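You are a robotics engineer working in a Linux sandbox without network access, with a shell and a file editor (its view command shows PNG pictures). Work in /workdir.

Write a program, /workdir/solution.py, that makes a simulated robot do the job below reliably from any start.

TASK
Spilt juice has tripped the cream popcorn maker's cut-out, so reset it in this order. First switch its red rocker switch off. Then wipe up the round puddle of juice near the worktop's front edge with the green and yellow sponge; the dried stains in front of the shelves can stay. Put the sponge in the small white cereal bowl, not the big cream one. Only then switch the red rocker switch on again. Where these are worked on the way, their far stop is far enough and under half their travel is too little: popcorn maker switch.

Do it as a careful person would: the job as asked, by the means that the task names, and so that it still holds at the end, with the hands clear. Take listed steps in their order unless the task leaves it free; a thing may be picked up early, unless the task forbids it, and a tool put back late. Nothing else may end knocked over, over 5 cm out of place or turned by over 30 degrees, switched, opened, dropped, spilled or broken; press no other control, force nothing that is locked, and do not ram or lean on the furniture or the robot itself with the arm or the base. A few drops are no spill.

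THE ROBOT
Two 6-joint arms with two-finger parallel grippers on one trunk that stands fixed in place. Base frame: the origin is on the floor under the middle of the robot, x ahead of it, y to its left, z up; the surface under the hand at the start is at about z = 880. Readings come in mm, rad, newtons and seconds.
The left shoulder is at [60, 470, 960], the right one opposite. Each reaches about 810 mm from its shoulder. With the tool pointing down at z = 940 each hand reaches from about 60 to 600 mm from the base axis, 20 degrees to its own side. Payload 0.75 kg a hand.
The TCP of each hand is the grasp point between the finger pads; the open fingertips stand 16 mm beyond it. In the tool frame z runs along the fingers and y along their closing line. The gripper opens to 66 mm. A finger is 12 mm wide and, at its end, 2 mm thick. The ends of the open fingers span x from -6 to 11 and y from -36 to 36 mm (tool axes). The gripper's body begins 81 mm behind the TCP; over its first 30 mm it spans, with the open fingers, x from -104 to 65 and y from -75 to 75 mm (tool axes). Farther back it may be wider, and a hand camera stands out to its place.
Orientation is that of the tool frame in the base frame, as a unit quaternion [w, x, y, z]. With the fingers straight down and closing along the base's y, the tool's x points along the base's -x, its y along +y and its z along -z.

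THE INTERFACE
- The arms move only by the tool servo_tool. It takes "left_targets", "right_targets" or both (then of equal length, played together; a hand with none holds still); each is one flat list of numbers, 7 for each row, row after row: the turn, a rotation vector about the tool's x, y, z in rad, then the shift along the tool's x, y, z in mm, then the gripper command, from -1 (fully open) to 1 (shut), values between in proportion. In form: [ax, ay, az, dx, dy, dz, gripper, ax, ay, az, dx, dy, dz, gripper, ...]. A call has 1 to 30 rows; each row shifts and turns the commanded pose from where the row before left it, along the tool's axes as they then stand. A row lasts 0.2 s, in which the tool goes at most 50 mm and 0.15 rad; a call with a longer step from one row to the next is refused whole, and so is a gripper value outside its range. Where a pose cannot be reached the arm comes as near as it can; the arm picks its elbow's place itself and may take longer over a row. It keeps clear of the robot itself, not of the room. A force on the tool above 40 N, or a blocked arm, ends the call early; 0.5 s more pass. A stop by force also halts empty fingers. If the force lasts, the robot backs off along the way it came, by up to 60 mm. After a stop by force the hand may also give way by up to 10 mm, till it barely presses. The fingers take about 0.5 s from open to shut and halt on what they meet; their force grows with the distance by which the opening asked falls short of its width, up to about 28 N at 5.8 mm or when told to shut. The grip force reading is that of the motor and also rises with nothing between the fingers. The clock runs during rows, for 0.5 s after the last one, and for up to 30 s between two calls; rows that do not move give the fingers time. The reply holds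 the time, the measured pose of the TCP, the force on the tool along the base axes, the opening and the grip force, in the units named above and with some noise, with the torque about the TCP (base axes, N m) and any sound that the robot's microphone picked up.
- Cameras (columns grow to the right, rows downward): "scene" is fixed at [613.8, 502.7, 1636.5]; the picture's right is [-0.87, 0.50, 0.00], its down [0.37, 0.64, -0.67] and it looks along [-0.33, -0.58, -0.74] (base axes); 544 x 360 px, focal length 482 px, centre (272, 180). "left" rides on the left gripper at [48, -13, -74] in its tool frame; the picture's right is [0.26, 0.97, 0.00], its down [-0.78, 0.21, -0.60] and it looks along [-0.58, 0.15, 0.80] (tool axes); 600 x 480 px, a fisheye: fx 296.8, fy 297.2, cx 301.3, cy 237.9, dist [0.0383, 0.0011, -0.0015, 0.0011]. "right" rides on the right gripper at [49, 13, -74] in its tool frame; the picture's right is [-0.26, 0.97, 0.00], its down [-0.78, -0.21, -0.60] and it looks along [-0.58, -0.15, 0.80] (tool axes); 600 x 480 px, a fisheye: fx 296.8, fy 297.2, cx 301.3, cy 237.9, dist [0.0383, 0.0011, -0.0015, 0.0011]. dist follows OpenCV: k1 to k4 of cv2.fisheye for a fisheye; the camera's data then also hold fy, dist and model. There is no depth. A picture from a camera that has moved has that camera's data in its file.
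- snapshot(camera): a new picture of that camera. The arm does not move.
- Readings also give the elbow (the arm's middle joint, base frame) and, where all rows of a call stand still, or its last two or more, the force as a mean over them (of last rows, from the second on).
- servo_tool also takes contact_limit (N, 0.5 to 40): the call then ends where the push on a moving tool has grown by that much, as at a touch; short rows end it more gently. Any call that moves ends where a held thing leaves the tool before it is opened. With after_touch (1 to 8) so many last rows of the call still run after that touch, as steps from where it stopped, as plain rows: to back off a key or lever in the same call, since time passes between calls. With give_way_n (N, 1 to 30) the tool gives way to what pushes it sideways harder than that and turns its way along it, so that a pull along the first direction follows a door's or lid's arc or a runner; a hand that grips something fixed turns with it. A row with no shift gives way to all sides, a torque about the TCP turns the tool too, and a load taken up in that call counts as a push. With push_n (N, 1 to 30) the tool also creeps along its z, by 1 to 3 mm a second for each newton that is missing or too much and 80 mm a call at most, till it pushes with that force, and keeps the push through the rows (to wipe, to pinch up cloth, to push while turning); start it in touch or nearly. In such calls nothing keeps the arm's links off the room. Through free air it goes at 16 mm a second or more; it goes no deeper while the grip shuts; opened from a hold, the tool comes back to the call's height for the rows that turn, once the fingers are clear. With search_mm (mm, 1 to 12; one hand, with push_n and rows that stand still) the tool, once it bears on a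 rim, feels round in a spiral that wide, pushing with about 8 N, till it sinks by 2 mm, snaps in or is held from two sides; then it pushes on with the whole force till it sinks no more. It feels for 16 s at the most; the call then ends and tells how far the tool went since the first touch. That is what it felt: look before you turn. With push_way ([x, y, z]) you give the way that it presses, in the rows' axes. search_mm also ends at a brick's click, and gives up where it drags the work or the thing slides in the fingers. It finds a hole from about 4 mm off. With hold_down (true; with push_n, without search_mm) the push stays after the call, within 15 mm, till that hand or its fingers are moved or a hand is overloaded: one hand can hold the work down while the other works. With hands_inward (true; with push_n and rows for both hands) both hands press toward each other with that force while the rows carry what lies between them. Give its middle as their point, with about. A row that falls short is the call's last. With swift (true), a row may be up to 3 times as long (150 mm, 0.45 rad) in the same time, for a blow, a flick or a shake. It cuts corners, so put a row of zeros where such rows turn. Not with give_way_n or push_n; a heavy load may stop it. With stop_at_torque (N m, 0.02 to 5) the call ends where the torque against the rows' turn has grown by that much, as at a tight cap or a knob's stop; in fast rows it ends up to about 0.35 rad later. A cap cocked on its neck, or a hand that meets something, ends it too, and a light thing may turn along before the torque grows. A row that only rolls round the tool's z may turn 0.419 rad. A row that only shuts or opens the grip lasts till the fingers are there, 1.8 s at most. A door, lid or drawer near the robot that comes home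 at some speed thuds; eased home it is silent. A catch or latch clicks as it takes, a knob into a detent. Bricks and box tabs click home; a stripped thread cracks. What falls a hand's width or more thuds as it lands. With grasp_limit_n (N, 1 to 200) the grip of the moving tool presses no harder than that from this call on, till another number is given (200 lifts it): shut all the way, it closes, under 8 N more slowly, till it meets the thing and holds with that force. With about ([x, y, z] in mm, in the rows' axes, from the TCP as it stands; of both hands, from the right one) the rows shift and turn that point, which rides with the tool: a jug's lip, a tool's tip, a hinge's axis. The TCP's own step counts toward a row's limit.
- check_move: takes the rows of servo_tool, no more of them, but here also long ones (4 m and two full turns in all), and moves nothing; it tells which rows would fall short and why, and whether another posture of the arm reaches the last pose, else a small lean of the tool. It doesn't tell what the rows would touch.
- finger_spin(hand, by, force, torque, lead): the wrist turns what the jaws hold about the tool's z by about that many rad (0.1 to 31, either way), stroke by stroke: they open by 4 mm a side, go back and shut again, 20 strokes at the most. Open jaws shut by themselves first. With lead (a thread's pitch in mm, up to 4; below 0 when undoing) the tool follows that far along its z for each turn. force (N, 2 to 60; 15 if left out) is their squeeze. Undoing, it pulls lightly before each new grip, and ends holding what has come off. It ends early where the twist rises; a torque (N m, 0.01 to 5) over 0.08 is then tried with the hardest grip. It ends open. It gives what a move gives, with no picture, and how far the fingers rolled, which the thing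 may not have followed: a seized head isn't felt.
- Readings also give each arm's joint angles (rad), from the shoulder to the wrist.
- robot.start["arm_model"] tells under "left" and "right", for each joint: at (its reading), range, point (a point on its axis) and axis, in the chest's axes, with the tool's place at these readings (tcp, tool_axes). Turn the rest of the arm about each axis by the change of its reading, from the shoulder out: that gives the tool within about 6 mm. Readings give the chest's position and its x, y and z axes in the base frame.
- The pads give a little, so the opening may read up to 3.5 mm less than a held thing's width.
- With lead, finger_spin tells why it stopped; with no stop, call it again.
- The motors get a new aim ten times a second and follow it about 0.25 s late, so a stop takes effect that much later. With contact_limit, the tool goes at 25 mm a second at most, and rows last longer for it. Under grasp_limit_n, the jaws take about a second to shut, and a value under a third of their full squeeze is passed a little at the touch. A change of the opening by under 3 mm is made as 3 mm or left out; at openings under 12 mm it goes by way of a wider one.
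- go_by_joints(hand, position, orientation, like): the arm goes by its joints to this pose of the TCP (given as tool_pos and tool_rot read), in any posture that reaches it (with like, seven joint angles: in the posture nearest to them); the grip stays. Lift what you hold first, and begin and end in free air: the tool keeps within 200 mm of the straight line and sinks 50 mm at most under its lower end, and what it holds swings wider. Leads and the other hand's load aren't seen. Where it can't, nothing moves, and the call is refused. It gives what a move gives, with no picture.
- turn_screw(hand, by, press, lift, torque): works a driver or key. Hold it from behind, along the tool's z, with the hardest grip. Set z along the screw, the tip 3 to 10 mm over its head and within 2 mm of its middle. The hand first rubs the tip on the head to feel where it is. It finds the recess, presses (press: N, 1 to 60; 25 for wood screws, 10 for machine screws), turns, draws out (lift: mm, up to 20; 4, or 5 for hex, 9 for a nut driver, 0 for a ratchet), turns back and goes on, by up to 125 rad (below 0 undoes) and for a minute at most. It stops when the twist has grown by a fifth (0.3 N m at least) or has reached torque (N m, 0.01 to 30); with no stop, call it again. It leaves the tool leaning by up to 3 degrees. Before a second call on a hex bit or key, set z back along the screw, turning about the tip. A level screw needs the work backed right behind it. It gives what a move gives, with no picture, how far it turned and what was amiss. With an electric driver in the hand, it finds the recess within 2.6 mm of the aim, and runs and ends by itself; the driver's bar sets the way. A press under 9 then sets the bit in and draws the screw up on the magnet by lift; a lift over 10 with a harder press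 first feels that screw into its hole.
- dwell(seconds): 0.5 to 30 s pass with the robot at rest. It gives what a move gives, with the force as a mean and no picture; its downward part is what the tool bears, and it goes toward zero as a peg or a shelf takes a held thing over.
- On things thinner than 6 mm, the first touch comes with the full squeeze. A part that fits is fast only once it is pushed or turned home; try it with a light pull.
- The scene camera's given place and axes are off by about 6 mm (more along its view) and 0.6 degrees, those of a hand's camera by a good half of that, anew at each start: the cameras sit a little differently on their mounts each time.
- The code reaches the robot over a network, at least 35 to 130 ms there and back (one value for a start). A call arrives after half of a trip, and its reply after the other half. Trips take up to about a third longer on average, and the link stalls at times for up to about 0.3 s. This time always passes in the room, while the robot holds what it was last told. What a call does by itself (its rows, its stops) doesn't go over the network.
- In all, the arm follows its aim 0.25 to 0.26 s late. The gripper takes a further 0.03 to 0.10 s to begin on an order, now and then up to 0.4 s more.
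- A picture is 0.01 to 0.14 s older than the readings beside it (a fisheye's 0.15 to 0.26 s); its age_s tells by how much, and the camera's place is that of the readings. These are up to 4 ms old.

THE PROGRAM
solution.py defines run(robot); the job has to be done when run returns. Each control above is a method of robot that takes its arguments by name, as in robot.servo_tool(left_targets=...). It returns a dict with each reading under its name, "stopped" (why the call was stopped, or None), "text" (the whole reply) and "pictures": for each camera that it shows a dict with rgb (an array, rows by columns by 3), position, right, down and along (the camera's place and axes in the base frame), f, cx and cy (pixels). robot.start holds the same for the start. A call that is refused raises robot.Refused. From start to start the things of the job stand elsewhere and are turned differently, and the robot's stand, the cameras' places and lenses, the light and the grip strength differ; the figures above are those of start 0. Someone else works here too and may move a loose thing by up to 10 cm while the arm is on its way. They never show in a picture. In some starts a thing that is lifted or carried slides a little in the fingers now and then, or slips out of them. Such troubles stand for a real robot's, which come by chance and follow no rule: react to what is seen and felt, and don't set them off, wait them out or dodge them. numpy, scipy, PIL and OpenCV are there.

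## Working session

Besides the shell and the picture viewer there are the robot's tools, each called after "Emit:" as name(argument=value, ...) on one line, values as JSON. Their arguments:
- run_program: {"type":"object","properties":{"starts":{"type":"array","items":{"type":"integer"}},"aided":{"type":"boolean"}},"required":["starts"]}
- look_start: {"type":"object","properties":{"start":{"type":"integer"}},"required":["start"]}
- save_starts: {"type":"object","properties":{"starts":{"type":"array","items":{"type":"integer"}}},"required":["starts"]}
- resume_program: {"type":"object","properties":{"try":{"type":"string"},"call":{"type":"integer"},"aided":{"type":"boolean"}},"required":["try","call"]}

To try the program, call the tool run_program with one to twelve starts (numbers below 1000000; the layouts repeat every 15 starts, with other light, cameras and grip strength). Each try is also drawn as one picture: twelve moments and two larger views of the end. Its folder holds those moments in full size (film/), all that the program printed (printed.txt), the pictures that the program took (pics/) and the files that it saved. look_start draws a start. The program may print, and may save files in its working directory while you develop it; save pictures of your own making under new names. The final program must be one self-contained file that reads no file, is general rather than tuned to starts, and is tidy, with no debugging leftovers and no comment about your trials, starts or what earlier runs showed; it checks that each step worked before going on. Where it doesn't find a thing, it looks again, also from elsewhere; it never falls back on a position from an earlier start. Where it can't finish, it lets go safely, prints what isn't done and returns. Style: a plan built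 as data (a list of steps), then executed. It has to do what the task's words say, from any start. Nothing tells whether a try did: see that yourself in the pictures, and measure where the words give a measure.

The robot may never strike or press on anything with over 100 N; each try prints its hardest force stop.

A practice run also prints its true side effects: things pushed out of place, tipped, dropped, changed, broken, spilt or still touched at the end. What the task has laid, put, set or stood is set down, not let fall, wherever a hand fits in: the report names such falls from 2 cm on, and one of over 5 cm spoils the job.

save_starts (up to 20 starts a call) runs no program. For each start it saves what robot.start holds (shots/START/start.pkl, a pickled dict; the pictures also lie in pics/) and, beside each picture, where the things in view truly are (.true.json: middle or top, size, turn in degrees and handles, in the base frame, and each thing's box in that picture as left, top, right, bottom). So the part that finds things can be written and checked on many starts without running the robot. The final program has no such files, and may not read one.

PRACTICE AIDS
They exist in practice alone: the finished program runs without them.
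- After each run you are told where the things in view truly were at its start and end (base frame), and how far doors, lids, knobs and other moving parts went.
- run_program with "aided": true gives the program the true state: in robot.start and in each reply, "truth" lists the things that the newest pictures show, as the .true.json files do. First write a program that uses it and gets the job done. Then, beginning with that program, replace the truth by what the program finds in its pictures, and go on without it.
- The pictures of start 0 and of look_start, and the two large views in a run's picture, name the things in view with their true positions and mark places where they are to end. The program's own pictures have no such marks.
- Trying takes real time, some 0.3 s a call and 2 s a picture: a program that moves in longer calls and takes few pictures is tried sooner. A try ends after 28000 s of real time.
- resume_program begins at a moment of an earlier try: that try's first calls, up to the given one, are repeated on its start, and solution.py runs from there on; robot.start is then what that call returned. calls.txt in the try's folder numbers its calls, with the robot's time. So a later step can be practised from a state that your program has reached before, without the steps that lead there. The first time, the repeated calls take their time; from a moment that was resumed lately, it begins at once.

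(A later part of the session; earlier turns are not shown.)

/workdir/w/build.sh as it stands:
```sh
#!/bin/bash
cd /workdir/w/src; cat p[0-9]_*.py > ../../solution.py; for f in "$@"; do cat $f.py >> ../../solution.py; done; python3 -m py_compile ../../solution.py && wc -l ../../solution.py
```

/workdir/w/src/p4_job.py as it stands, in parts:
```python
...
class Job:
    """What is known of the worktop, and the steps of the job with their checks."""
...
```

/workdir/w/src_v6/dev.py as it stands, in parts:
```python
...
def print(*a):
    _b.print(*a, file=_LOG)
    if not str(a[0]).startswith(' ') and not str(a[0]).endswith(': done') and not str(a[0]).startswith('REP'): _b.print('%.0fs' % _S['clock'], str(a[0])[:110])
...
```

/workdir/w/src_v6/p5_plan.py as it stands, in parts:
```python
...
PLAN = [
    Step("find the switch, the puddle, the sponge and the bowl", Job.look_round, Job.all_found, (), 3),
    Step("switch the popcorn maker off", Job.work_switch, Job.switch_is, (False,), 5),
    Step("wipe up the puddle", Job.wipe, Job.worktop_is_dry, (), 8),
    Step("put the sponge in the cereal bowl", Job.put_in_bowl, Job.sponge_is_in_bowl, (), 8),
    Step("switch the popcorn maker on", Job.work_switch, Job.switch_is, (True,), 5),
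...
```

Emit:
run_program(starts=[85,86,87,88,89,90,91,92,93,94,95,96], aided=false)

```text
start 85: the program ran to its end; ended at 256 s after 169 calls; force stops 0; side effects: none; picture: runs/054_start85/film.png
truly, at the start (base frame, mm): popcorn maker switch middle [572.0, -110.0, 932.0], turned to 12.0 degrees (shut -12.0, open 12.0); sponge middle [350.0, -223.0, 896.0]; cereal bowl middle [455.0, 138.0, 914.0], turned 35.0 degrees; dispenser knob middle [418.0, -406.0, 1031.0], turned to -0.0 degrees (shut 0.0, open 360.0); dispenser lid middle [470.0, -420.0, 1259.0], turned -105.0 degrees; cereal dispenser middle [480.0, -423.0, 1060.0], turned -105.0 degrees; popcorn maker hood middle [650.0, -69.0, 1117.0], turned -180.0 degrees; jar lid middle [550.0, 320.0, 972.0], turned -80.0 degrees; popping corn jar middle [550.0, 320.0, 927.0], turned -80.0 degrees; popcorn maker middle [648.0, -110.0, 971.0], turned -180.0 degrees
truly, at the end (base frame, mm): popcorn maker switch middle [574.0, -107.0, 932.0], turned to 12.0 degrees (shut -12.0, open 12.0); sponge middle [444.0, 132.0, 923.0]; cereal bowl middle [455.0, 138.0, 914.0], turned 35.0 degrees; dispenser knob middle [418.0, -406.0, 1031.0], turned to -0.0 degrees (shut 0.0, open 360.0); dispenser lid middle [470.0, -420.0, 1259.0], turned -105.0 degrees; cereal dispenser middle [480.0, -423.0, 1060.0], turned -105.0 degrees; jar lid middle [550.0, 320.0, 972.0], turned -80.0 degrees; popping corn jar middle [550.0, 320.0, 927.0], turned -80.0 degrees; popcorn maker hood middle [654.0, -68.0, 1117.0], turned 179.0 degrees; popcorn maker middle [651.0, -109.0, 971.0], turned 179.0 degrees
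truly, parts that move: popcorn maker switch turns from -12 (shut) to 12 (open) degrees: 12 at the start, -12 to 12 on the way, 12 at the end; dispenser knob turns from 0 (shut) to 360 (open) degrees: -0 at the start, -0 to -0 on the way, -0 at the end; dial turns from 0 (shut) to 355 (open) degrees: 0 at the start, 0 to 0 on the way, 0 at the end
find the switch, the puddle, the sponge and the bowl: done
switch the popcorn maker off: done
wipe up the puddle: done
put the sponge in the cereal bowl: done
switch the popcorn maker on: done

start 86: the program ran to its end; ended at 259 s after 177 calls; force stops 0; side effects: none; picture: runs/054_start86/film.png
truly, at the start (base frame, mm): popcorn maker switch middle [572.0, -60.0, 932.0], turned to 12.0 degrees (shut -12.0, open 12.0); sponge middle [384.0, -108.0, 896.0]; cereal bowl middle [346.0, 246.0, 914.0], turned 123.0 degrees; dispenser knob middle [418.0, -356.0, 1031.0], turned to -0.0 degrees (shut 0.0, open 360.0); dispenser lid middle [470.0, -370.0, 1259.0], turned -105.0 degrees; jar lid middle [550.0, 370.0, 972.0], turned -80.0 degrees; cereal dispenser middle [480.0, -373.0, 1060.0], turned -105.0 degrees; popping corn jar middle [550.0, 370.0, 927.0], turned -80.0 degrees; popcorn maker hood middle [650.0, -19.0, 1117.0], turned 180.0 degrees; popcorn maker middle [648.0, -60.0, 971.0], turned 180.0 degrees
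truly, at the end (base frame, mm): popcorn maker switch middle [572.0, -61.0, 932.0], turned to 12.0 degrees (shut -12.0, open 12.0); sponge middle [338.0, 248.0, 923.0]; cereal bowl middle [346.0, 246.0, 914.0], turned 123.0 degrees; dispenser knob middle [418.0, -356.0, 1031.0], turned to -0.0 degrees (shut 0.0, open 360.0); dispenser lid middle [470.0, -370.0, 1259.0], turned -105.0 degrees; cereal dispenser middle [480.0, -373.0, 1060.0], turned -105.0 degrees; jar lid middle [550.0, 370.0, 972.0], turned -80.0 degrees; popping corn jar middle [550.0, 370.0, 927.0], turned -80.0 degrees; popcorn maker hood middle [651.0, -20.0, 1117.0], turned -180.0 degrees; popcorn maker middle [649.0, -60.0, 971.0], turned -180.0 degrees
truly, parts that move: popcorn maker switch turns from -12 (shut) to 12 (open) degrees: 12 at the start, -12 to 12 on the way, 12 at the end; dispenser knob turns from 0 (shut) to 360 (open) degrees: -0 at the start, -0 to -0 on the way, -0 at the end; dial turns from 0 (shut) to 355 (open) degrees: 0 at the start, 0 to 0 on the way, 0 at the end
find the switch, the puddle, the sponge and the bowl: done
switch the popcorn maker off: done
wipe up the puddle: done
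put the sponge in the cereal bowl: done
switch the popcorn maker on: done

start 87: the program ran to its end; ended at 271 s after 170 calls; force stops 0; side effects: none; picture: runs/054_start87/film.png
truly, at the start (base frame, mm): popcorn maker switch middle [572.0, -110.0, 932.0], turned to 12.0 degrees (shut -12.0, open 12.0); sponge middle [297.0, -146.0, 896.0]; cereal bowl middle [548.0, 160.0, 914.0], turned -80.0 degrees; dispenser knob middle [418.0, -406.0, 1031.0], turned to -0.0 degrees (shut 0.0, open 360.0); dispenser lid middle [470.0, -420.0, 1259.0], turned -105.0 degrees; cereal dispenser middle [480.0, -423.0, 1060.0], turned -105.0 degrees; jar lid middle [550.0, 320.0, 972.0], turned -80.0 degrees; popcorn maker hood middle [650.0, -69.0, 1117.0], turned -180.0 degrees; popping corn jar middle [550.0, 320.0, 927.0], turned -80.0 degrees; popcorn maker middle [648.0, -110.0, 971.0], turned -180.0 degrees
truly, at the end (base frame, mm): popcorn maker switch middle [573.0, -112.0, 932.0], turned to 12.0 degrees (shut -12.0, open 12.0); sponge middle [552.0, 155.0, 921.0]; cereal bowl middle [548.0, 160.0, 914.0], turned -80.0 degrees; dispenser knob middle [418.0, -406.0, 1031.0], turned to -0.0 degrees (shut 0.0, open 360.0); dispenser lid middle [470.0, -420.0, 1259.0], turned -105.0 degrees; jar lid middle [550.0, 320.0, 972.0], turned -80.0 degrees; cereal dispenser middle [480.0, -423.0, 1060.0], turned -105.0 degrees; popping corn jar middle [550.0, 320.0, 927.0], turned -80.0 degrees; popcorn maker hood middle [651.0, -70.0, 1117.0], turned -179.0 degrees; popcorn maker middle [650.0, -111.0, 971.0], turned -179.0 degrees
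truly, parts that move: popcorn maker switch turns from -12 (shut) to 12 (open) degrees: 12 at the start, -12 to 12 on the way, 12 at the end; dispenser knob turns from 0 (shut) to 360 (open) degrees: -0 at the start, -0 to -0 on the way, -0 at the end; dial turns from 0 (shut) to 355 (open) degrees: 0 at the start, 0 to 0 on the way, 0 at the end; top right pantry counter drawer slides from 0 (shut) to 705 (open) mm: 0 at the start, 0 to 0 on the way, 0 at the end; right pantry counter cupboard door turns from 0 (shut) to 94 (open) degrees: 0 at the start, 0 to 0 on the way, 0 at the end; second right pantry counter drawer slides from 0 (shut) to 705 (open) mm: 0 at the start, 0 to 0 on the way, 0 at the end
find the switch, the puddle, the sponge and the bowl: done
switch the popcorn maker off: done
wipe up the puddle: not done yet
wipe up the puddle: done
put the sponge in the cereal bowl: done
switch the popcorn maker on: done

start 88: the program ran to its end; ended at 308 s after 220 calls; force stops 0; side effects: none; picture: runs/054_start88/film.png
truly, at the start (base frame, mm): popcorn maker switch middle [572.0, -110.0, 932.0], turned to 12.0 degrees (shut -12.0, open 12.0); sponge middle [287.0, -143.0, 896.0]; cereal bowl middle [495.0, 163.0, 914.0], turned 36.0 degrees; dispenser knob middle [418.0, -406.0, 1031.0], turned to -0.0 degrees (shut 0.0, open 360.0); dispenser lid middle [470.0, -420.0, 1259.0], turned -105.0 degrees; cereal dispenser middle [480.0, -423.0, 1060.0], turned -105.0 degrees; popcorn maker hood middle [650.0, -69.0, 1117.0], turned 180.0 degrees; popcorn maker middle [648.0, -110.0, 971.0], turned 180.0 degrees; jar lid middle [550.0, 320.0, 972.0], turned -80.0 degrees; popping corn jar middle [550.0, 320.0, 927.0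], turned -80.0 degrees
truly, at the end (base frame, mm): popcorn maker switch middle [573.0, -110.0, 932.0], turned to 12.0 degrees (shut -12.0, open 12.0); sponge middle [484.0, 156.0, 924.0]; cereal bowl middle [495.0, 163.0, 914.0], turned 36.0 degrees; dispenser knob middle [418.0, -406.0, 1031.0], turned to -0.0 degrees (shut 0.0, open 360.0); dispenser lid middle [470.0, -420.0, 1259.0], turned -105.0 degrees; cereal dispenser middle [480.0, -423.0, 1060.0], turned -105.0 degrees; jar lid middle [550.0, 320.0, 972.0], turned -80.0 degrees; popping corn jar middle [550.0, 320.0, 927.0], turned -80.0 degrees; popcorn maker hood middle [652.0, -69.0, 1117.0], turned 180.0 degrees; popcorn maker middle [650.0, -110.0, 971.0], turned 180.0 degrees
truly, parts that move: popcorn maker switch turns from -12 (shut) to 12 (open) degrees: 12 at the start, -12 to 12 on the way, 12 at the end; dispenser knob turns from 0 (shut) to 360 (open) degrees: -0 at the start, -0 to -0 on the way, -0 at the end; dial turns from 0 (shut) to 355 (open) degrees: 0 at the start, 0 to 0 on the way, 0 at the end
find the switch, the puddle, the sponge and the bowl: done
switch the popcorn maker off: done
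wipe up the puddle: done
put the sponge in the cereal bowl: done
switch the popcorn maker on: done

start 89: the program ran to its end; ended at 255 s after 179 calls; force stops 0; side effects: sponge was laid on the spill, not wiped over it; picture: runs/054_start89/film.png
truly, at the start (base frame, mm): popcorn maker switch middle [572.0, -160.0, 932.0], turned to 12.0 degrees (shut -12.0, open 12.0); sponge middle [274.0, -213.0, 896.0]; cereal bowl middle [468.0, 124.0, 914.0], turned -110.0 degrees; dispenser knob middle [418.0, -456.0, 1031.0], turned to -0.0 degrees (shut 0.0, open 360.0); dispenser lid middle [470.0, -470.0, 1259.0], turned -105.0 degrees; cereal dispenser middle [480.0, -473.0, 1060.0], turned -105.0 degrees; popcorn maker hood middle [650.0, -119.0, 1117.0], turned -180.0 degrees; popping corn jar middle [550.0, 270.0, 927.0], turned -80.0 degrees; popcorn maker middle [648.0, -160.0, 971.0], turned -180.0 degrees
truly, at the end (base frame, mm): popcorn maker switch middle [574.0, -161.0, 932.0], turned to 12.0 degrees (shut -12.0, open 12.0); sponge middle [466.0, 124.0, 921.0]; cereal bowl middle [468.0, 124.0, 914.0], turned -110.0 degrees; dispenser knob middle [418.0, -456.0, 1031.0], turned to -0.0 degrees (shut 0.0, open 360.0); jar lid middle [550.0, 270.0, 972.0], turned -80.0 degrees; dispenser lid middle [470.0, -470.0, 1259.0], turned -105.0 degrees; cereal dispenser middle [480.0, -473.0, 1060.0], turned -105.0 degrees; popping corn jar middle [550.0, 270.0, 927.0], turned -80.0 degrees; popcorn maker hood middle [652.0, -119.0, 1117.0], turned -180.0 degrees; popcorn maker middle [651.0, -160.0, 971.0], turned -180.0 degrees
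truly, parts that move: popcorn maker switch turns from -12 (shut) to 12 (open) degrees: 12 at the start, -12 to 12 on the way, 12 at the end; dispenser knob turns from 0 (shut) to 360 (open) degrees: -0 at the start, -0 to -0 on the way, -0 at the end; dial turns from 0 (shut) to 355 (open) degrees: 0 at the start, 0 to 0 on the way, 0 at the end; top right pantry counter drawer slides from 0 (shut) to 705 (open) mm: 0 at the start, 0 to 0 on the way, 0 at the end; right pantry counter cupboard door turns from 0 (shut) to 94 (open) degrees: 0 at the start, 0 to 0 on the way, 0 at the end; second right pantry counter drawer slides from 0 (shut) to 705 (open) mm: 0 at the start, 0 to 0 on the way, 0 at the end
find the switch, the puddle, the sponge and the bowl: done
switch the popcorn maker off: done
wipe up the puddle: done
put the sponge in the cereal bowl: done
switch the popcorn maker on: done

start 90: the program ran to its end; ended at 290 s after 194 calls; force stops 0; side effects: none; picture: runs/054_start90/film.png
truly, at the start (base frame, mm): popcorn maker switch middle [572.0, -110.0, 932.0], turned to 12.0 degrees (shut -12.0, open 12.0); sponge middle [431.0, -191.0, 896.0]; cereal bowl middle [465.0, 167.0, 914.0], turned -119.0 degrees; dispenser knob middle [417.0, -407.0, 1031.0], turned to 0.0 degrees (shut 0.0, open 360.0); dispenser lid middle [469.0, -421.0, 1259.0], turned -104.0 degrees; cereal dispenser middle [478.0, -423.0, 1060.0], turned -104.0 degrees; popcorn maker hood middle [650.0, -69.0, 1117.0], turned 180.0 degrees; jar lid middle [550.0, 320.0, 972.0], turned -80.0 degrees; popping corn jar middle [550.0, 320.0, 927.0], turned -80.0 degrees; popcorn maker middle [648.0, -110.0, 971.0], turned 180.0 degrees
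truly, at the end (base frame, mm): popcorn maker switch middle [573.0, -109.0, 932.0], turned to 12.0 degrees (shut -12.0, open 12.0); sponge middle [460.0, 160.0, 923.0]; cereal bowl middle [465.0, 167.0, 914.0], turned -119.0 degrees; dispenser knob middle [417.0, -407.0, 1031.0], turned to 0.0 degrees (shut 0.0, open 360.0); dispenser lid middle [469.0, -421.0, 1259.0], turned -104.0 degrees; cereal dispenser middle [478.0, -423.0, 1060.0], turned -104.0 degrees; jar lid middle [550.0, 320.0, 972.0], turned -80.0 degrees; popping corn jar middle [550.0, 320.0, 927.0], turned -80.0 degrees; popcorn maker hood middle [652.0, -69.0, 1117.0], turned 180.0 degrees; popcorn maker middle [650.0, -110.0, 971.0], turned 180.0 degrees
truly, parts that move: popcorn maker switch turns from -12 (shut) to 12 (open) degrees: 12 at the start, -12 to 12 on the way, 12 at the end; dispenser knob turns from 0 (shut) to 360 (open) degrees: 0 at the start, 0 to 0 on the way, 0 at the end; dial turns from 0 (shut) to 355 (open) degrees: 0 at the start, 0 to 0 on the way, 0 at the end; top right pantry counter drawer slides from 0 (shut) to 705 (open) mm: 0 at the start, 0 to 0 on the way, 0 at the end; second right pantry counter drawer slides from 0 (shut) to 705 (open) mm: 0 at the start, 0 to 0 on the way, 0 at the end
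find the switch, the puddle, the sponge and the bowl: done
switch the popcorn maker off: done
wipe up the puddle: done
put the sponge in the cereal bowl: done
switch the popcorn maker on: done

start 91: the program ran to its end; ended at 306 s after 210 calls; force stops 0; side effects: none; picture: runs/054_start91/film.png
truly, at the start (base frame, mm): popcorn maker switch middle [622.0, -110.0, 932.0], turned to 12.0 degrees (shut -12.0, open 12.0); sponge middle [430.0, -160.0, 896.0]; cereal bowl middle [381.0, 197.0, 914.0], turned -132.0 degrees; dispenser knob middle [468.0, -406.0, 1031.0], turned to -0.0 degrees (shut 0.0, open 360.0); dispenser lid middle [520.0, -420.0, 1259.0], turned -105.0 degrees; cereal dispenser middle [530.0, -423.0, 1060.0], turned -105.0 degrees; jar lid middle [600.0, 320.0, 972.0], turned -80.0 degrees
truly, at the end (base frame, mm): popcorn maker switch middle [626.0, -108.0, 932.0], turned to 12.0 degrees (shut -12.0, open 12.0); sponge middle [381.0, 197.0, 920.0]; cereal bowl middle [382.0, 197.0, 914.0], turned -132.0 degrees; dispenser knob middle [468.0, -406.0, 1031.0], turned to -0.0 degrees (shut 0.0, open 360.0); dispenser lid middle [520.0, -420.0, 1259.0], turned -105.0 degrees; cereal dispenser middle [530.0, -423.0, 1060.0], turned -105.0 degrees; jar lid middle [600.0, 320.0, 972.0], turned -80.0 degrees; popping corn jar middle [600.0, 320.0, 927.0], turned -80.0 degrees
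truly, parts that move: popcorn maker switch turns from -12 (shut) to 12 (open) degrees: 12 at the start, -12 to 12 on the way, 12 at the end; dispenser knob turns from 0 (shut) to 360 (open) degrees: -0 at the start, -0 to -0 on the way, -0 at the end; top right pantry counter drawer slides from 0 (shut) to 705 (open) mm: 0 at the start, 0 to 0 on the way, 0 at the end; dial turns from 0 (shut) to 355 (open) degrees: 0 at the start, 0 to 0 on the way, 0 at the end; second right pantry counter drawer slides from 0 (shut) to 705 (open) mm: 0 at the start, 0 to 0 on the way, 0 at the end
find the switch, the puddle, the sponge and the bowl: done
switch the popcorn maker off: done
wipe up the puddle: done
put the sponge in the cereal bowl: done
switch the popcorn maker on: done

start 92: the program ran to its end; ended at 213 s after 141 calls; force stops 0; side effects: none; picture: runs/054_start92/film.png
truly, at the start (base frame, mm): popcorn maker switch middle [572.0, -10.0, 932.0], turned to 12.0 degrees (shut -12.0, open 12.0); sponge middle [273.0, -66.0, 896.0]; cereal bowl middle [538.0, 230.0, 914.0], turned -141.0 degrees; dispenser knob middle [418.0, -305.0, 1031.0], turned to 0.0 degrees (shut 0.0, open 360.0); dispenser lid middle [470.0, -319.0, 1259.0], turned -105.0 degrees; cereal dispenser middle [479.0, -322.0, 1060.0], turned -105.0 degrees; jar lid middle [550.0, 420.0, 972.0], turned -80.0 degrees; popcorn maker hood middle [650.0, 31.0, 1117.0], turned 180.0 degrees; popping corn jar middle [550.0, 420.0, 927.0], turned -80.0 degrees; popcorn maker middle [648.0, -10.0, 971.0], turned 180.0 degrees
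truly, at the end (base frame, mm): popcorn maker switch middle [574.0, -6.0, 932.0], turned to 12.0 degrees (shut -12.0, open 12.0); sponge middle [538.0, 232.0, 921.0]; cereal bowl middle [538.0, 230.0, 914.0], turned -141.0 degrees; dispenser knob middle [418.0, -305.0, 1031.0], turned to 0.0 degrees (shut 0.0, open 360.0); dispenser lid middle [470.0, -319.0, 1259.0], turned -105.0 degrees; cereal dispenser middle [479.0, -322.0, 1060.0], turned -105.0 degrees; jar lid middle [550.0, 420.0, 972.0], turned -80.0 degrees; popping corn jar middle [550.0, 420.0, 927.0], turned -80.0 degrees; popcorn maker hood middle [654.0, 32.0, 1117.0], turned 178.0 degrees
truly, parts that move: popcorn maker switch turns from -12 (shut) to 12 (open) degrees: 12 at the start, -12 to 12 on the way, 12 at the end; dispenser knob turns from 0 (shut) to 360 (open) degrees: 0 at the start, 0 to 0 on the way, 0 at the end; dial turns from 0 (shut) to 355 (open) degrees: 0 at the start, 0 to 0 on the way, 0 at the end
find the switch, the puddle, the sponge and the bowl: done
switch the popcorn maker off: done
wipe up the puddle: done
put the sponge in the cereal bowl: done
switch the popcorn maker on: done

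start 93: the program ran to its end; ended at 283 s after 184 calls; force stops 0; side effects: none; picture: runs/054_start93/film.png
truly, at the start (base frame, mm): popcorn maker switch middle [572.0, -110.0, 932.0], turned to 12.0 degrees (shut -12.0, open 12.0); sponge middle [429.0, -172.0, 896.0]; cereal bowl middle [452.0, 140.0, 914.0], turned 17.0 degrees; dispenser knob middle [417.0, -407.0, 1031.0], turned to -0.0 degrees (shut 0.0, open 360.0); dispenser lid middle [469.0, -421.0, 1259.0], turned -105.0 degrees; cereal dispenser middle [479.0, -423.0, 1060.0], turned -105.0 degrees; popcorn maker hood middle [650.0, -69.0, 1117.0], turned 180.0 degrees; jar lid middle [550.0, 320.0, 972.0], turned -80.0 degrees; popping corn jar middle [550.0, 320.0, 927.0], turned -80.0 degrees; popcorn maker middle [648.0, -110.0, 971.0], turned 180.0 degrees
truly, at the end (base frame, mm): popcorn maker switch middle [573.0, -110.0, 932.0], turned to 12.0 degrees (shut -12.0, open 12.0); sponge middle [451.0, 141.0, 921.0]; cereal bowl middle [452.0, 140.0, 914.0], turned 17.0 degrees; dispenser knob middle [417.0, -407.0, 1031.0], turned to -0.0 degrees (shut 0.0, open 360.0); dispenser lid middle [469.0, -421.0, 1259.0], turned -105.0 degrees; cereal dispenser middle [479.0, -423.0, 1060.0], turned -105.0 degrees; jar lid middle [550.0, 320.0, 972.0], turned -80.0 degrees; popping corn jar middle [550.0, 320.0, 927.0], turned -80.0 degrees; popcorn maker hood middle [651.0, -69.0, 1117.0], turned -180.0 degrees; popcorn maker middle [649.0, -110.0, 971.0], turned -180.0 degrees
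truly, parts that move: popcorn maker switch turns from -12 (shut) to 12 (open) degrees: 12 at the start, -12 to 12 on the way, 12 at the end; dispenser knob turns from 0 (shut) to 360 (open) degrees: -0 at the start, -0 to -0 on the way, -0 at the end; dial turns from 0 (shut) to 355 (open) degrees: 0 at the start, 0 to 0 on the way, 0 at the end
find the switch, the puddle, the sponge and the bowl: done
switch the popcorn maker off: done
wipe up the puddle: done
put the sponge in the cereal bowl: done
switch the popcorn maker on: done

start 94: the program ran to its end; ended at 273 s after 185 calls; force stops 0; side effects: none; picture: runs/054_start94/film.png
truly, at the start (base frame, mm): popcorn maker switch middle [622.0, -110.0, 932.0], turned to 12.0 degrees (shut -12.0, open 12.0); sponge middle [324.0, -216.0, 896.0]; cereal bowl middle [544.0, 149.0, 914.0], turned -164.0 degrees; dispenser knob middle [468.0, -406.0, 1031.0], turned to -0.0 degrees (shut 0.0, open 360.0); dispenser lid middle [520.0, -420.0, 1259.0], turned -105.0 degrees; jar lid middle [600.0, 320.0, 972.0], turned -80.0 degrees; cereal dispenser middle [530.0, -423.0, 1060.0], turned -105.0 degrees; popping corn jar middle [600.0, 320.0, 927.0], turned -80.0 degrees
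truly, at the end (base frame, mm): popcorn maker switch middle [623.0, -110.0, 932.0], turned to 12.0 degrees (shut -12.0, open 12.0); sponge middle [543.0, 150.0, 921.0]; cereal bowl middle [544.0, 149.0, 914.0], turned -164.0 degrees; dispenser knob middle [468.0, -406.0, 1031.0], turned to -0.0 degrees (shut 0.0, open 360.0); dispenser lid middle [520.0, -420.0, 1259.0], turned -105.0 degrees; cereal dispenser middle [530.0, -423.0, 1060.0], turned -105.0 degrees; jar lid middle [600.0, 320.0, 972.0], turned -80.0 degrees; popping corn jar middle [600.0, 320.0, 927.0], turned -80.0 degrees; popcorn maker hood middle [701.0, -69.0, 1117.0], turned -180.0 degrees
truly, parts that move: popcorn maker switch turns from -12 (shut) to 12 (open) degrees: 12 at the start, -12 to 12 on the way, 12 at the end; dispenser knob turns from 0 (shut) to 360 (open) degrees: -0 at the start, -0 to -0 on the way, -0 at the end; dial turns from 0 (shut) to 355 (open) degrees: 0 at the start, 0 to 0 on the way, 0 at the end; top right pantry counter drawer slides from 0 (shut) to 705 (open) mm: 0 at the start, 0 to 0 on the way, 0 at the end; right pantry counter cupboard door turns from 0 (shut) to 94 (open) degrees: 0 at the start, 0 to 0 on the way, 0 at the end
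find the switch, the puddle, the sponge and the bowl: done
switch the popcorn maker off: done
wipe up the puddle: done
put the sponge in the cereal bowl: done
switch the popcorn maker on: done

start 95: the program ran to its end; ended at 280 s after 192 calls; force stops 0; side effects: none; picture: runs/054_start95/film.png
truly, at the start (base frame, mm): popcorn maker switch middle [572.0, -160.0, 932.0], turned to 12.0 degrees (shut -12.0, open 12.0); sponge middle [412.0, -287.0, 896.0]; cereal bowl middle [467.0, 109.0, 914.0], turned -21.0 degrees; popcorn maker hood middle [650.0, -119.0, 1117.0], turned -180.0 degrees; jar lid middle [550.0, 270.0, 972.0], turned -80.0 degrees; cereal dispenser middle [480.0, -473.0, 1060.0], turned -105.0 degrees; popping corn jar middle [550.0, 270.0, 927.0], turned -80.0 degrees; popcorn maker middle [648.0, -160.0, 971.0], turned -180.0 degrees
truly, at the end (base frame, mm): popcorn maker switch middle [574.0, -162.0, 932.0], turned to 12.0 degrees (shut -12.0, open 12.0); sponge middle [470.0, 109.0, 921.0]; cereal bowl middle [467.0, 109.0, 914.0], turned -21.0 degrees; dispenser knob middle [418.0, -456.0, 1031.0], turned to -0.0 degrees (shut 0.0, open 360.0); jar lid middle [550.0, 270.0, 972.0], turned -80.0 degrees; popping corn jar middle [550.0, 270.0, 927.0], turned -80.0 degrees; cereal dispenser middle [480.0, -473.0, 1060.0], turned -105.0 degrees; popcorn maker hood middle [652.0, -120.0, 1117.0], turned -179.0 degrees; popcorn maker middle [651.0, -161.0, 971.0], turned -179.0 degrees
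truly, parts that move: popcorn maker switch turns from -12 (shut) to 12 (open) degrees: 12 at the start, -12 to 12 on the way, 12 at the end; dispenser knob turns from 0 (shut) to 360 (open) degrees: -0 at the start, -0 to -0 on the way, -0 at the end; dial turns from 0 (shut) to 355 (open) degrees: 0 at the start, 0 to 0 on the way, 0 at the end; top right pantry counter drawer slides from 0 (shut) to 705 (open) mm: 0 at the start, 0 to 0 on the way, 0 at the end
find the switch, the puddle, the sponge and the bowl: done
switch the popcorn maker off: done
wipe up the puddle: done
put the sponge in the cereal bowl: done
switch the popcorn maker on: done

start 96: the program ran to its end; ended at 239 s after 156 calls; force stops 0; side effects: none; picture: runs/054_start96/film.png
truly, at the start (base frame, mm): popcorn maker switch middle [622.0, -160.0, 932.0], turned to 12.0 degrees (shut -12.0, open 12.0); sponge middle [504.0, -210.0, 896.0]; cereal bowl middle [382.0, 69.0, 914.0], turned 1.0 degrees; dispenser knob middle [468.0, -456.0, 1031.0], turned to -0.0 degrees (shut 0.0, open 360.0); dispenser lid middle [520.0, -470.0, 1259.0], turned -105.0 degrees; cereal dispenser middle [530.0, -473.0, 1060.0], turned -105.0 degrees; popcorn maker hood middle [700.0, -119.0, 1117.0], turned -180.0 degrees; jar lid middle [600.0, 270.0, 972.0], turned -80.0 degrees; popping corn jar middle [600.0, 270.0, 927.0], turned -80.0 degrees; popcorn maker middle [698.0, -160.0, 971.0], turned -180.0 degrees
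truly, at the end (base frame, mm): popcorn maker switch middle [625.0, -158.0, 932.0], turned to 12.0 degrees (shut -12.0, open 12.0); sponge middle [381.0, 66.0, 921.0]; cereal bowl middle [382.0, 69.0, 914.0], turned 1.0 degrees; dispenser knob middle [468.0, -456.0, 1031.0], turned to -0.0 degrees (shut 0.0, open 360.0); jar lid middle [600.0, 270.0, 972.0], turned -80.0 degrees; dispenser lid middle [520.0, -470.0, 1259.0], turned -105.0 degrees; cereal dispenser middle [530.0, -473.0, 1060.0], turned -105.0 degrees; popping corn jar middle [600.0, 270.0, 927.0], turned -80.0 degrees; popcorn maker hood middle [704.0, -119.0, 1117.0], turned 179.0 degrees; popcorn maker middle [702.0, -159.0, 971.0], turned 179.0 degrees
truly, parts that move: popcorn maker switch turns from -12 (shut) to 12 (open) degrees: 12 at the start, -12 to 12 on the way, 12 at the end; dispenser knob turns from 0 (shut) to 360 (open) degrees: -0 at the start, -0 to -0 on the way, -0 at the end; dial turns from 0 (shut) to 355 (open) degrees: 0 at the start, 0 to 0 on the way, 0 at the end
find the switch, the puddle, the sponge and the bowl: done
switch the popcorn maker off: done
wipe up the puddle: done
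put the sponge in the cereal bowl: done
switch the popcorn maker on: done
```

```bash
cd /workdir/runs; head -3 054_start89/calls.txt | cut -c1-200; for r in 054_start89 054_start87 054_start88 052_start74; do echo == $r; grep -n -B7 -A5 "push_n" $r/calls.txt | cut -c1-170; done; ls 054_start89/film; grep -l "laid on" */printed.txt 2>/dev/null
```

```text
1 3.0 s servo_tool
2 4.1 s dwell
3 4.1 s snapshot
== 054_start89
== 054_start87
== 054_start88
== 052_start74
00_0s.png
01_15s.png
02_28s.png
03_49s.png
04_70s.png
05_88s.png
06_117s.png
07_138s.png
08_163s.png
09_190s.png
10_214s.png
11_255s.png
```

View /workdir/runs/054_start89/film.png

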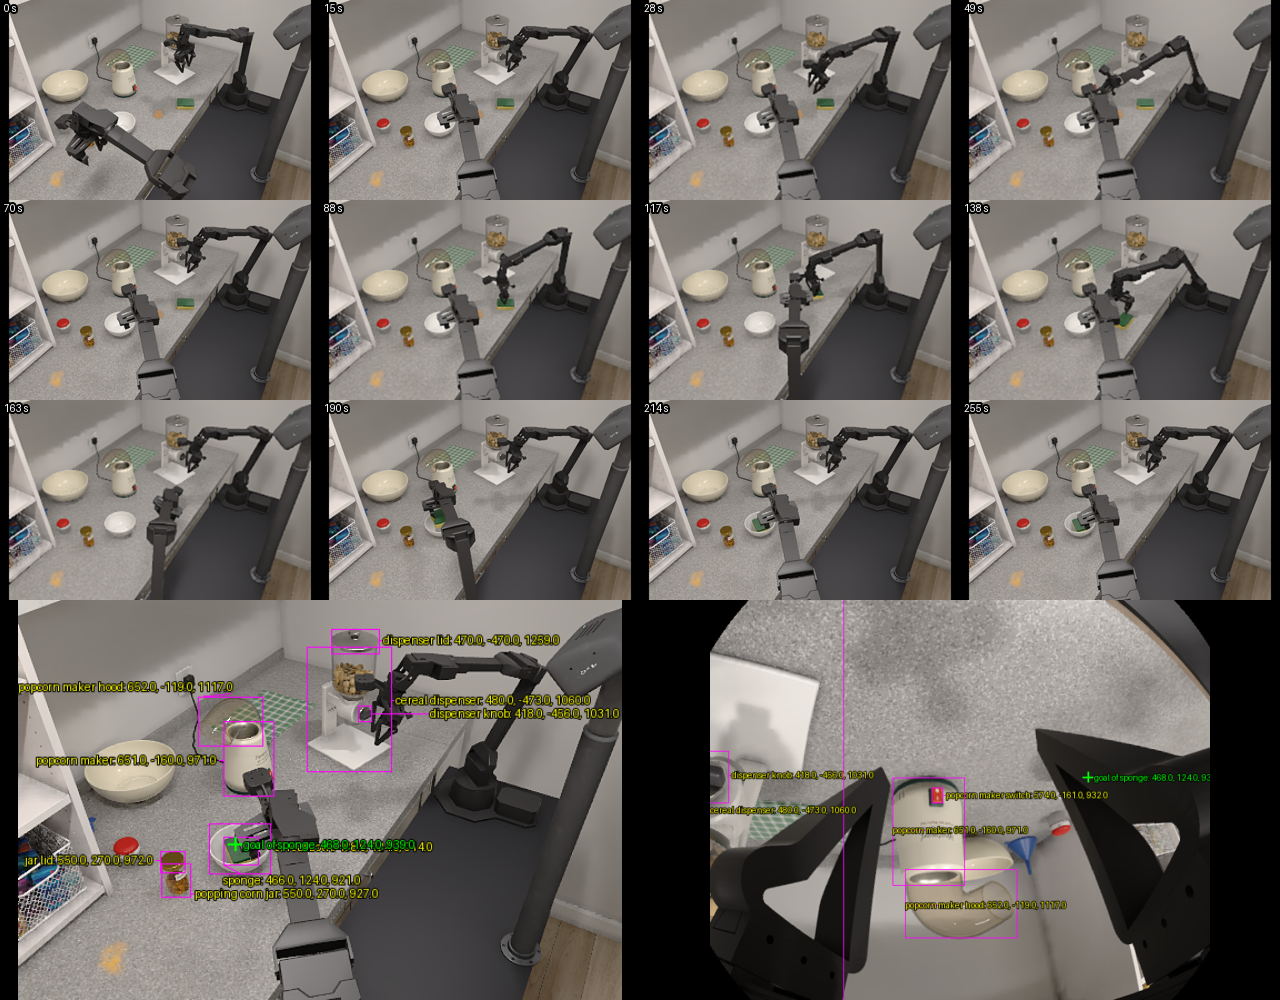

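```bash
cd /workdir/runs; for r in 054_start89 054_start87 054_start88; do echo == $r; awk '$2>92 && $2<150 {printf "%s:%s:%s ", $1,$2,substr($4,1,2)}' $r/calls.txt; echo; done; cd /workdir/w; cat src/dev.py; cat lg.sh
```

```text
== 054_start89
70:92.5:dw 71:92.5:sn 72:95.9:se 73:98.1:se 74:98.1:sn 75:101.9:se 76:104.2:se 77:107.2:se 78:109.4:se 79:109.5:sn 80:113.0:se 81:116.6:se 82:117.7:dw 83:117.7:sn 84:121.4:se 85:121.7:sn 86:122.5:sn 87:126.4:se 88:128.2:se 89:130.4:se 90:131.8:se 91:134.1:se 92:135.2:dw 93:135.3:sn 94:137.5:se 95:138.6:dw 96:138.6:sn 97:140.9:se 98:144.4:se 99:144.5:sn 100:144.7:sn 101:149.4:se 
== 054_start87
62:92.8:dw 63:92.9:sn 64:95.3:se 65:100.6:se 66:102.4:se 67:103.5:dw 68:103.6:sn 69:106.5:se 70:107.6:dw 71:107.7:sn 72:110.5:se 73:111.6:dw 74:111.7:sn 75:112.9:dw 76:113.0:sn 77:114.8:se 78:115.9:dw 79:116.0:sn 80:117.5:se 81:118.6:dw 82:118.7:sn 83:119.9:se 84:121.0:dw 85:121.1:sn 86:123.2:se 87:124.3:dw 88:124.4:sn 89:127.5:se 90:129.8:se 91:129.9:sn 92:133.1:se 93:135.6:se 94:142.2:se 95:144.8:se 96:147.2:se 97:149.2:se 98:149.3:sn 
== 054_start88
68:92.3:se 69:93.4:dw 70:93.4:sn 71:94.7:se 72:95.8:dw 73:95.8:sn 74:98.0:se 75:99.0:dw 76:99.0:sn 77:102.1:se 78:103.2:se 79:105.4:se 80:105.4:sn 81:108.9:se 82:111.3:se 83:117.8:se 84:120.4:se 85:122.5:se 86:122.6:sn 87:126.1:se 88:129.2:se 89:130.2:dw 90:130.3:sn 91:133.5:se 92:133.7:sn 93:134.5:sn 94:138.3:se 95:140.0:se 96:142.0:se 97:143.7:se 98:145.1:se 99:147.2:se 100:148.3:dw 101:148.3:sn 


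# DEV ONLY
import pickle as _pk, functools as _ft
import builtins as _b
_LOG = open('log.txt', 'w', buffering=1)
def print(*a):
    _b.print(*a, file=_LOG)
    if not str(a[0]).startswith(' ') and not str(a[0]).endswith(': done') and not str(a[0]).startswith('REP'): _b.print('%.0fs' % _S['clock'], str(a[0])[:110])
np.set_printoptions(precision=1, suppress=True, linewidth=200)
_S = {'n': 0, 'truth': {}, 'clock': 0}
class _Rob:
    def __init__(s, r): s.r = r; s.start = r.start; s.Refused = r.Refused; s._t(r.start)
    def _t(s, x):
        for t in x.get('truth') or []: _S['truth'][t['name']] = t
        _S['clock'] = x.get('clock', _S['clock']); return x
    def snapshot(s, camera):
        x = s._t(s.r.snapshot(camera=camera)); _S['pic'] = x['pictures'][camera]; _S['n'] += 1
        if camera == 'scene': _pk.dump(dict(cam=_S['pic'], side='scene', truth=dict(_S['truth'])), open('v%03d.pkl' % _S['n'], 'wb'))
        return x
    def go_by_joints(s, **k):
        x = s._t(s.r.go_by_joints(**k)); print('UNTWIST', k['hand'], np.array(x[k['hand'] + '_joint angles']), np.array(x[k['hand'] + '_tool_pos']), x['stopped']); return x
    def dwell(s, **k): return s._t(s.r.dwell(**k))
    def servo_tool(s, **k):
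        x = s._t(s.r.servo_tool(**k)); sd = 'left' if 'left_targets' in k else 'right'
        o = {a: b for a, b in k.items() if 'targets' not in a and a != 'push_way'}
        print('      mv %.0f' % x['clock'], sd[0], len(k[sd + '_targets']) // 7, np.array(x[sd + '_tool_pos']), 'F', np.array(x[sd + '_contact_force']), 'gap', x[sd + '_finger_gap'], x[sd + '_finger_force'], 'J', np.array(x[sd + '_joint angles'][4:]), 'SHORT ' + x['text'].split('as far as the arm can:')[1].split('\n')[0][:70] if 'as far as the arm can:' in x['text'] else '', o or '', (x['stopped'] or '').split(';')[0].replace('stopped', 'STOP'), ('HEARD ' + str(x['heard'])) if x.get('heard') else '')
        return x
_look = Arm.look
def _look2(self):
    v = _look(self)
    _pk.dump(dict(cam=_S['pic'], side=self.side, p=self.tcp, R=self.axes, gap=self.gap, mount=self.mount_error, lean=self.lean, truth=dict(_S['truth']), hold=tuple(self.hold) if self.hold else None), open('v%03d.pkl' % _S['n'], 'wb'))
    return v
Arm.look = _look2
def _fmt(r):
    if isinstance(r, dict):
        return ' '.join('%s=%s' % (k, np.degrees(Rotation.from_matrix(v).as_rotvec())[:2] if k == 'lean' else round(float(np.degrees(v)), 1) if k in ('yaw', 'tilt') else v if isinstance(v, np.ndarray) else round(float(v), 2)) for k, v in r.items())
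    return str(r)
def _wrapf(name, tname):
    f = globals()[name]
    def g(view, *a, **k):
        r = f(view, *a, **k); t = _S['truth'].get(tname, {})
        print('   v%03d' % _S['n'], 'scene' if view.dist is None else 'hand', name, _fmt(r), '| true', t.get('pivot', t.get('centre', '')), t.get('now', t.get('top_z', '')))
        return r
    globals()[name] = g
for _n, _t in (('find_switch', 'popcorn maker switch'), ('rough_switch', 'popcorn maker switch'), ('find_sponge', 'sponge'), ('follow_sponge', 'sponge'), ('spot_sponge', 'sponge'), ('find_bowl', 'cereal bowl'), ('find_bowl_near', 'cereal bowl'), ('find_puddle', ''), ('share_in_bowl', 'sponge'), ('find_fingertips', '')): _wrapf(_n, _t)
def _wrapm(name):
    f = getattr(Job, name)
    def g(self, *a, **k):
        print(' >', name, '%.0fs' % _S['clock'], *[x.side if isinstance(x, Arm) else getattr(x, '__name__', None) or (round(float(np.degrees(x))) if isinstance(x, float) and abs(x) < 7 else tuple(round(float(y), 2) for y in x[:3]) if isinstance(x, tuple) else x) for x in a])
        return f(self, *a, **k)
    setattr(Job, name, g)
for _n in ('inspect_bowl', 'lower_into_bowl', 'pick_up', 'carry', 'set_down', 'pass_over', 'lay_down', 'drag_free', 'poke', 'push_off_rim', 'clear_hands', 'let_go', 'straddle', 'wipe', 'worktop_is_dry', 'put_in_bowl', 'sponge_is_in_bowl', 'work_switch'): _wrapm(_n)
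_sf = Job.sight_fingertip
def _sf2(self, arm, grasp):
    r = _sf(self, arm, grasp); print('   tip', r); return r
Job.sight_fingertip = _sf2
_lg = Job.let_go
def _lg2(self, arm, level):
    if arm.hold:
        arm.look(); t = _S['truth'].get('sponge', {}); print('   RELEASE level', level, 'tcp', arm.tcp, 'sag %.1f' % arm.hold.sag, t.get('centre'), t.get('top_z'))
    _lg(self, arm, level); t = _S['truth'].get('sponge', {}); print('   RELEASED', t.get('centre'), t.get('top_z'))
Job.let_go = _lg2
_se = Arm.settle
def _se2(self, tcp, axes, within=3.0, pace=28.0):
    _se(self, tcp, axes, within, pace); e = self.within_reach(tcp, axes) - self.tcp
    if np.linalg.norm(e) > within: print('   UNSETTLED', e, within)
Arm.settle = _se2
_run = run
def run(robot):
    import traceback
    try: _run(_Rob(robot))
    except Exception:
        _b.print(traceback.format_exc(), file=_LOG); _b.print('CRASH', traceback.format_exc().splitlines()[-1][:150])
#!/bin/bash
# lg.sh RUN FROM TO : log between robot times
awk -v a=$2 -v b=$3 '$1=="mv"{t=$2} t>=a && t<=b' /workdir/runs/$1/log.txt | sed -E 's/ +/ /g; s/\[ /[/g; s/\{.grasp_limit_n.: [0-9.]+\}/G/; s/\.0,/,/g; s/\.0\]/]/g; s/ (hand|scene) find_/ \1 /' | cut -c1-${4:-135}
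```

```bash
cd /workdir/w; cat > src/x_wipe.py <<'EOF'


PLAN[:] = PLAN[:3]
Job.clear_hands_all = Job.clear_hands
EOF
./build.sh dev x_wipe; cd /workdir/runs; echo "earlier rubs cut short:"; grep -H "push_n" */log.txt | grep -E "STOP" | sed -E 's/ +/ /g' | cut -c1-230 | tail -12; grep -H "push_n" 04[2-9]*/log.txt 05*/log.txt 2>/dev/null | wc -l
```

```text
1477 ../../solution.py
earlier rubs cut short:
022_start3/log.txt: mv 221 r 10 [ 375.8 -165.3 899.4] F [-0.5 -1. 2.2] gap 48.5 4.0 {'push_n': 3} STOP in row 10 (right hand): the held thing left the tool 
022_start4/log.txt: mv 232 r 30 [ 353.9 -184.8 914. ] F [ -9.8 -12.6 0.8] gap 48.4 3.3 {'push_n': 3} STOP in row 12 (right hand): the held thing left the tool 
022_start4/log.txt: mv 349 r 10 [ 367.3 -198.3 897.9] F [ 0.6 -3.3 1.9] gap 49.3 4.3 {'push_n': 3} STOP in row 8 (right hand): the held thing left the tool 
022_start4/log.txt: mv 486 r 10 [ 368.7 -219.7 897.3] F [3. 2. 2.9] gap 47.5 4.1 {'push_n': 3} STOP in row 10 (right hand): the held thing left the tool 
022_start6/log.txt: mv 484 r 10 [ 462. -221.1 903. ] F [12.4 7.1 4.6] gap 47.1 4.0 {'push_n': 3} STOP in row 9 (right hand): the held thing left the tool 
022_start9/log.txt: mv 356 r 30 [ 393.9 -166.8 900.9] F [0.3 2. 0.8] gap 48.0 4.0 {'push_n': 3} STOP in row 30 (right hand): the held thing left the tool 
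023_start20/log.txt: mv 101 r 30 [370.3 -71.8 912.2] F [-12.5 -15.7 -0.9] gap 46.2 4.1 {'push_n': 1} STOP in row 22 (right hand): the held thing left the tool 
032_start1013/log.txt: mv 107 r 30 [436.7 7.9 912.1] F [14.8 18.4 4. ] gap 46.5 4.8 {'push_n': 1} STOP in row 17 (right hand): the held thing left the tool 
051_start121/log.txt: mv 112 r 10 [421. -6.9 914.7] F [-15.1 -17.6 -0.4] gap 46.0 4.8 J [-0. 1. 0.] {'push_n': 1} STOP in row 4 (right hand): the held thing left the tool 
48
```

Emit:
run_program(starts=[89,87], aided=true)

```text
start 89: the program ran to its end; ended at 154 s after 102 calls; force stops 0; side effects: none; picture: runs/055_start89/film.png
truly, at the start (base frame, mm): popcorn maker switch middle [572.0, -160.0, 932.0], turned to 12.0 degrees (shut -12.0, open 12.0); sponge middle [274.0, -213.0, 896.0]; cereal bowl middle [468.0, 124.0, 914.0], turned -110.0 degrees; dispenser knob middle [418.0, -456.0, 1031.0], turned to -0.0 degrees (shut 0.0, open 360.0); dispenser lid middle [470.0, -470.0, 1259.0], turned -105.0 degrees; cereal dispenser middle [480.0, -473.0, 1060.0], turned -105.0 degrees; popcorn maker hood middle [650.0, -119.0, 1117.0], turned -180.0 degrees; popping corn jar middle [550.0, 270.0, 927.0], turned -80.0 degrees; popcorn maker middle [648.0, -160.0, 971.0], turned -180.0 degrees
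truly, at the end (base frame, mm): popcorn maker switch middle [572.0, -160.0, 931.0], turned to -12.0 degrees (shut -12.0, open 12.0); sponge middle [323.0, -40.0, 896.0]; cereal bowl middle [468.0, 124.0, 914.0], turned -110.0 degrees; dispenser knob middle [418.0, -456.0, 1031.0], turned to -0.0 degrees (shut 0.0, open 360.0); jar lid middle [550.0, 270.0, 972.0], turned -80.0 degrees; dispenser lid middle [470.0, -470.0, 1259.0], turned -105.0 degrees; cereal dispenser middle [480.0, -473.0, 1060.0], turned -105.0 degrees; popping corn jar middle [550.0, 270.0, 927.0], turned -80.0 degrees; popcorn maker hood middle [651.0, -119.0, 1117.0], turned -180.0 degrees; popcorn maker middle [649.0, -160.0, 971.0], turned -180.0 degrees
truly, parts that move: popcorn maker switch turns from -12 (shut) to 12 (open) degrees: 12 at the start, -12 to 12 on the way, -12 at the end; dispenser knob turns from 0 (shut) to 360 (open) degrees: -0 at the start, -0 to -0 on the way, -0 at the end; dial turns from 0 (shut) to 355 (open) degrees: 0 at the start, 0 to 0 on the way, 0 at the end; top right pantry counter drawer slides from 0 (shut) to 705 (open) mm: 0 at the start, 0 to 0 on the way, 0 at the end; right pantry counter cupboard door turns from 0 (shut) to 94 (open) degrees: 0 at the start, 0 to 0 on the way, 0 at the end

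start 87: the program ran to its end; ended at 227 s after 150 calls; force stops 0; side effects: none; picture: runs/055_start87/film.png
truly, at the start (base frame, mm): popcorn maker switch middle [572.0, -110.0, 932.0], turned to 12.0 degrees (shut -12.0, open 12.0); sponge middle [297.0, -146.0, 896.0]; cereal bowl middle [548.0, 160.0, 914.0], turned -80.0 degrees; dispenser knob middle [418.0, -406.0, 1031.0], turned to -0.0 degrees (shut 0.0, open 360.0); dispenser lid middle [470.0, -420.0, 1259.0], turned -105.0 degrees; cereal dispenser middle [480.0, -423.0, 1060.0], turned -105.0 degrees; jar lid middle [550.0, 320.0, 972.0], turned -80.0 degrees; popcorn maker hood middle [650.0, -69.0, 1117.0], turned -180.0 degrees; popping corn jar middle [550.0, 320.0, 927.0], turned -80.0 degrees; popcorn maker middle [648.0, -110.0, 971.0], turned -180.0 degrees
truly, at the end (base frame, mm): popcorn maker switch middle [572.0, -111.0, 931.0], turned to -12.0 degrees (shut -12.0, open 12.0); sponge middle [370.0, -103.0, 896.0]; cereal bowl middle [548.0, 160.0, 914.0], turned -80.0 degrees; dispenser knob middle [418.0, -406.0, 1031.0], turned to -0.0 degrees (shut 0.0, open 360.0); dispenser lid middle [470.0, -420.0, 1259.0], turned -105.0 degrees; jar lid middle [550.0, 320.0, 972.0], turned -80.0 degrees; cereal dispenser middle [480.0, -423.0, 1060.0], turned -105.0 degrees; popping corn jar middle [550.0, 320.0, 927.0], turned -80.0 degrees; popcorn maker hood middle [650.0, -70.0, 1117.0], turned -180.0 degrees; popcorn maker middle [649.0, -110.0, 971.0], turned -180.0 degrees
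truly, parts that move: popcorn maker switch turns from -12 (shut) to 12 (open) degrees: 12 at the start, -12 to 12 on the way, -12 at the end; dispenser knob turns from 0 (shut) to 360 (open) degrees: -0 at the start, -0 to -0 on the way, -0 at the end; dial turns from 0 (shut) to 355 (open) degrees: 0 at the start, 0 to 0 on the way, 0 at the end; top right pantry counter drawer slides from 0 (shut) to 705 (open) mm: 0 at the start, 0 to 0 on the way, 0 at the end; right pantry counter cupboard door turns from 0 (shut) to 94 (open) degrees: 0 at the start, 0 to 0 on the way, 0 at the end; second right pantry counter drawer slides from 0 (shut) to 705 (open) mm: 0 at the start, 0 to 0 on the way, 0 at the end
119s wipe up the puddle: a finger has tipped the sponge
```

```bash
cd /workdir/runs; for r in 055_start89 055_start87; do echo == $r; grep -B4 -A3 "push_n" $r/log.txt | sed -E 's/ +/ /g' | cut -c1-150; done; echo; echo "timing of rubs in the unaided runs (longest call between 85 and 200 s followed by):"; for r in 052_start* 054_start*; do python3 - $r <<'EOF'
import sys
L=[l.split() for l in open(sys.argv[1]+'/calls.txt')]
t=[float(l[1]) for l in L]; d=[b-a for a,b in zip([0]+t,t)]
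print(sys.argv[1][-2:],[(round(d[i],1),round(d[i+1],1)) for i in range(len(d)-1) if 6.3<d[i]<7.2 and L[i+1][3].startswith('se')],end='; ')
EOF
done
```

```text
== 055_start89
 > carry 100s right [377.1 -75. 880. ] 51
 v027 scene find_bowl [465.6 124.6 948.5] | true [468.0, 124.0, 914.0] 
 mv 104 r 14 [381.1 -72.9 932.3] F [-12.8 -16.1 -3.8] gap 44.8 4.8 J [-0. 1.4 0. ] 
 mv 106 r 8 [381. -69.1 917.6] F [-3.4 -4.6 3.2] gap 44.8 4.7 J [-0. 1.4 0. ] 
 mv 113 r 30 [397.5 -52.8 907.7] F [-12.1 -18.6 0.5] gap 45.6 4.7 J [-0. 1.4 0. ] {'push_n': 1} 
 mv 116 r 10 [383.7 -72.5 907.7] F [ -9.5 -17.6 0.5] gap 45.6 5.5 J [-0. 1.4 0. ] {'push_n': 1} 
 mv 118 r 8 [376.8 -68.7 933.7] F [-11.8 -16.7 -4.2] gap 45.4 4.5 J [-0. 1.4 0. ] 
 > carry 118s right [ 357.1 -225. 880. ] 51
 v028 scene find_bowl [465.9 124.6 948.4] | true [468.0, 124.0, 914.0] 
== 055_start87
 > carry 170s left [358.5 -40.8 880. ] -60
 v042 scene find_bowl [550.2 166.8 948.5] | true [548.0, 160.0, 914.0] 
 mv 174 l 11 [355.8 -38.3 948.4] F [ 0.4 -0.3 5. ] gap 44.5 4.0 J [ 0.1 0.7 -0.1] 
 mv 176 l 9 [355.4 -36.9 924. ] F [ 2.8 -2.8 6.8] gap 44.5 3.9 J [ 0.2 0.6 -0.1] 
 mv 183 l 30 [367.3 -23.3 907.3] F [ 8.2 -18.1 7.9] gap 45.4 5.7 J [ 0.2 0.5 -0.2] {'push_n': 1} 
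 mv 186 l 10 [353.2 -45.7 906. ] F [ 9.3 -19.9 9.2] gap 45.4 5.4 J [ 0.2 0.5 -0.1] {'push_n': 1} 
 mv 188 l 9 [356.1 -28.3 922.8] F [-2.1 4.3 -1.3] gap 44.9 4.0 J [ 0.1 0.6 -0.1] STOP in row 5 (left hand): the held thing left the tool 
 mv 190 l 7 [353.7 -35. 946.7] F [-7.2 13.1 0.7] gap 44.9 4.7 J [ 0.1 0.6 -0.1] 
 > carry 190s left [338.5 109.2 880. ] -60

timing of rubs in the unaided runs (longest call between 85 and 200 s followed by):
73 [(6.6, 2.6)]; 74 [(6.7, 2.6)]; 75 [(6.6, 2.5)]; 76 [(6.6, 2.6)]; 77 [(6.5, 2.6)]; 78 [(6.6, 2.6)]; 79 [(6.5, 2.6)]; 80 [(6.6, 2.6)]; 81 [(6.6, 2.7)]; 82 [(6.7, 2.5)]; 83 [(6.6, 2.6)]; 84 [(6.5, 1.4)]; 85 [(6.6, 2.6)]; 86 [(6.6, 2.7)]; 87 [(6.6, 2.6), (6.6, 2.6)]; 88 [(6.5, 2.6)]; 89 []; 90 [(6.6, 2.6)]; 91 [(6.6, 2.6)]; 92 [(6.6, 2.6)]; 93 [(6.6, 2.7)]; 94 [(6.6, 2.5)]; 95 [(6.6, 2.6)]; 96 [(6.7, 2.6)]; 
```

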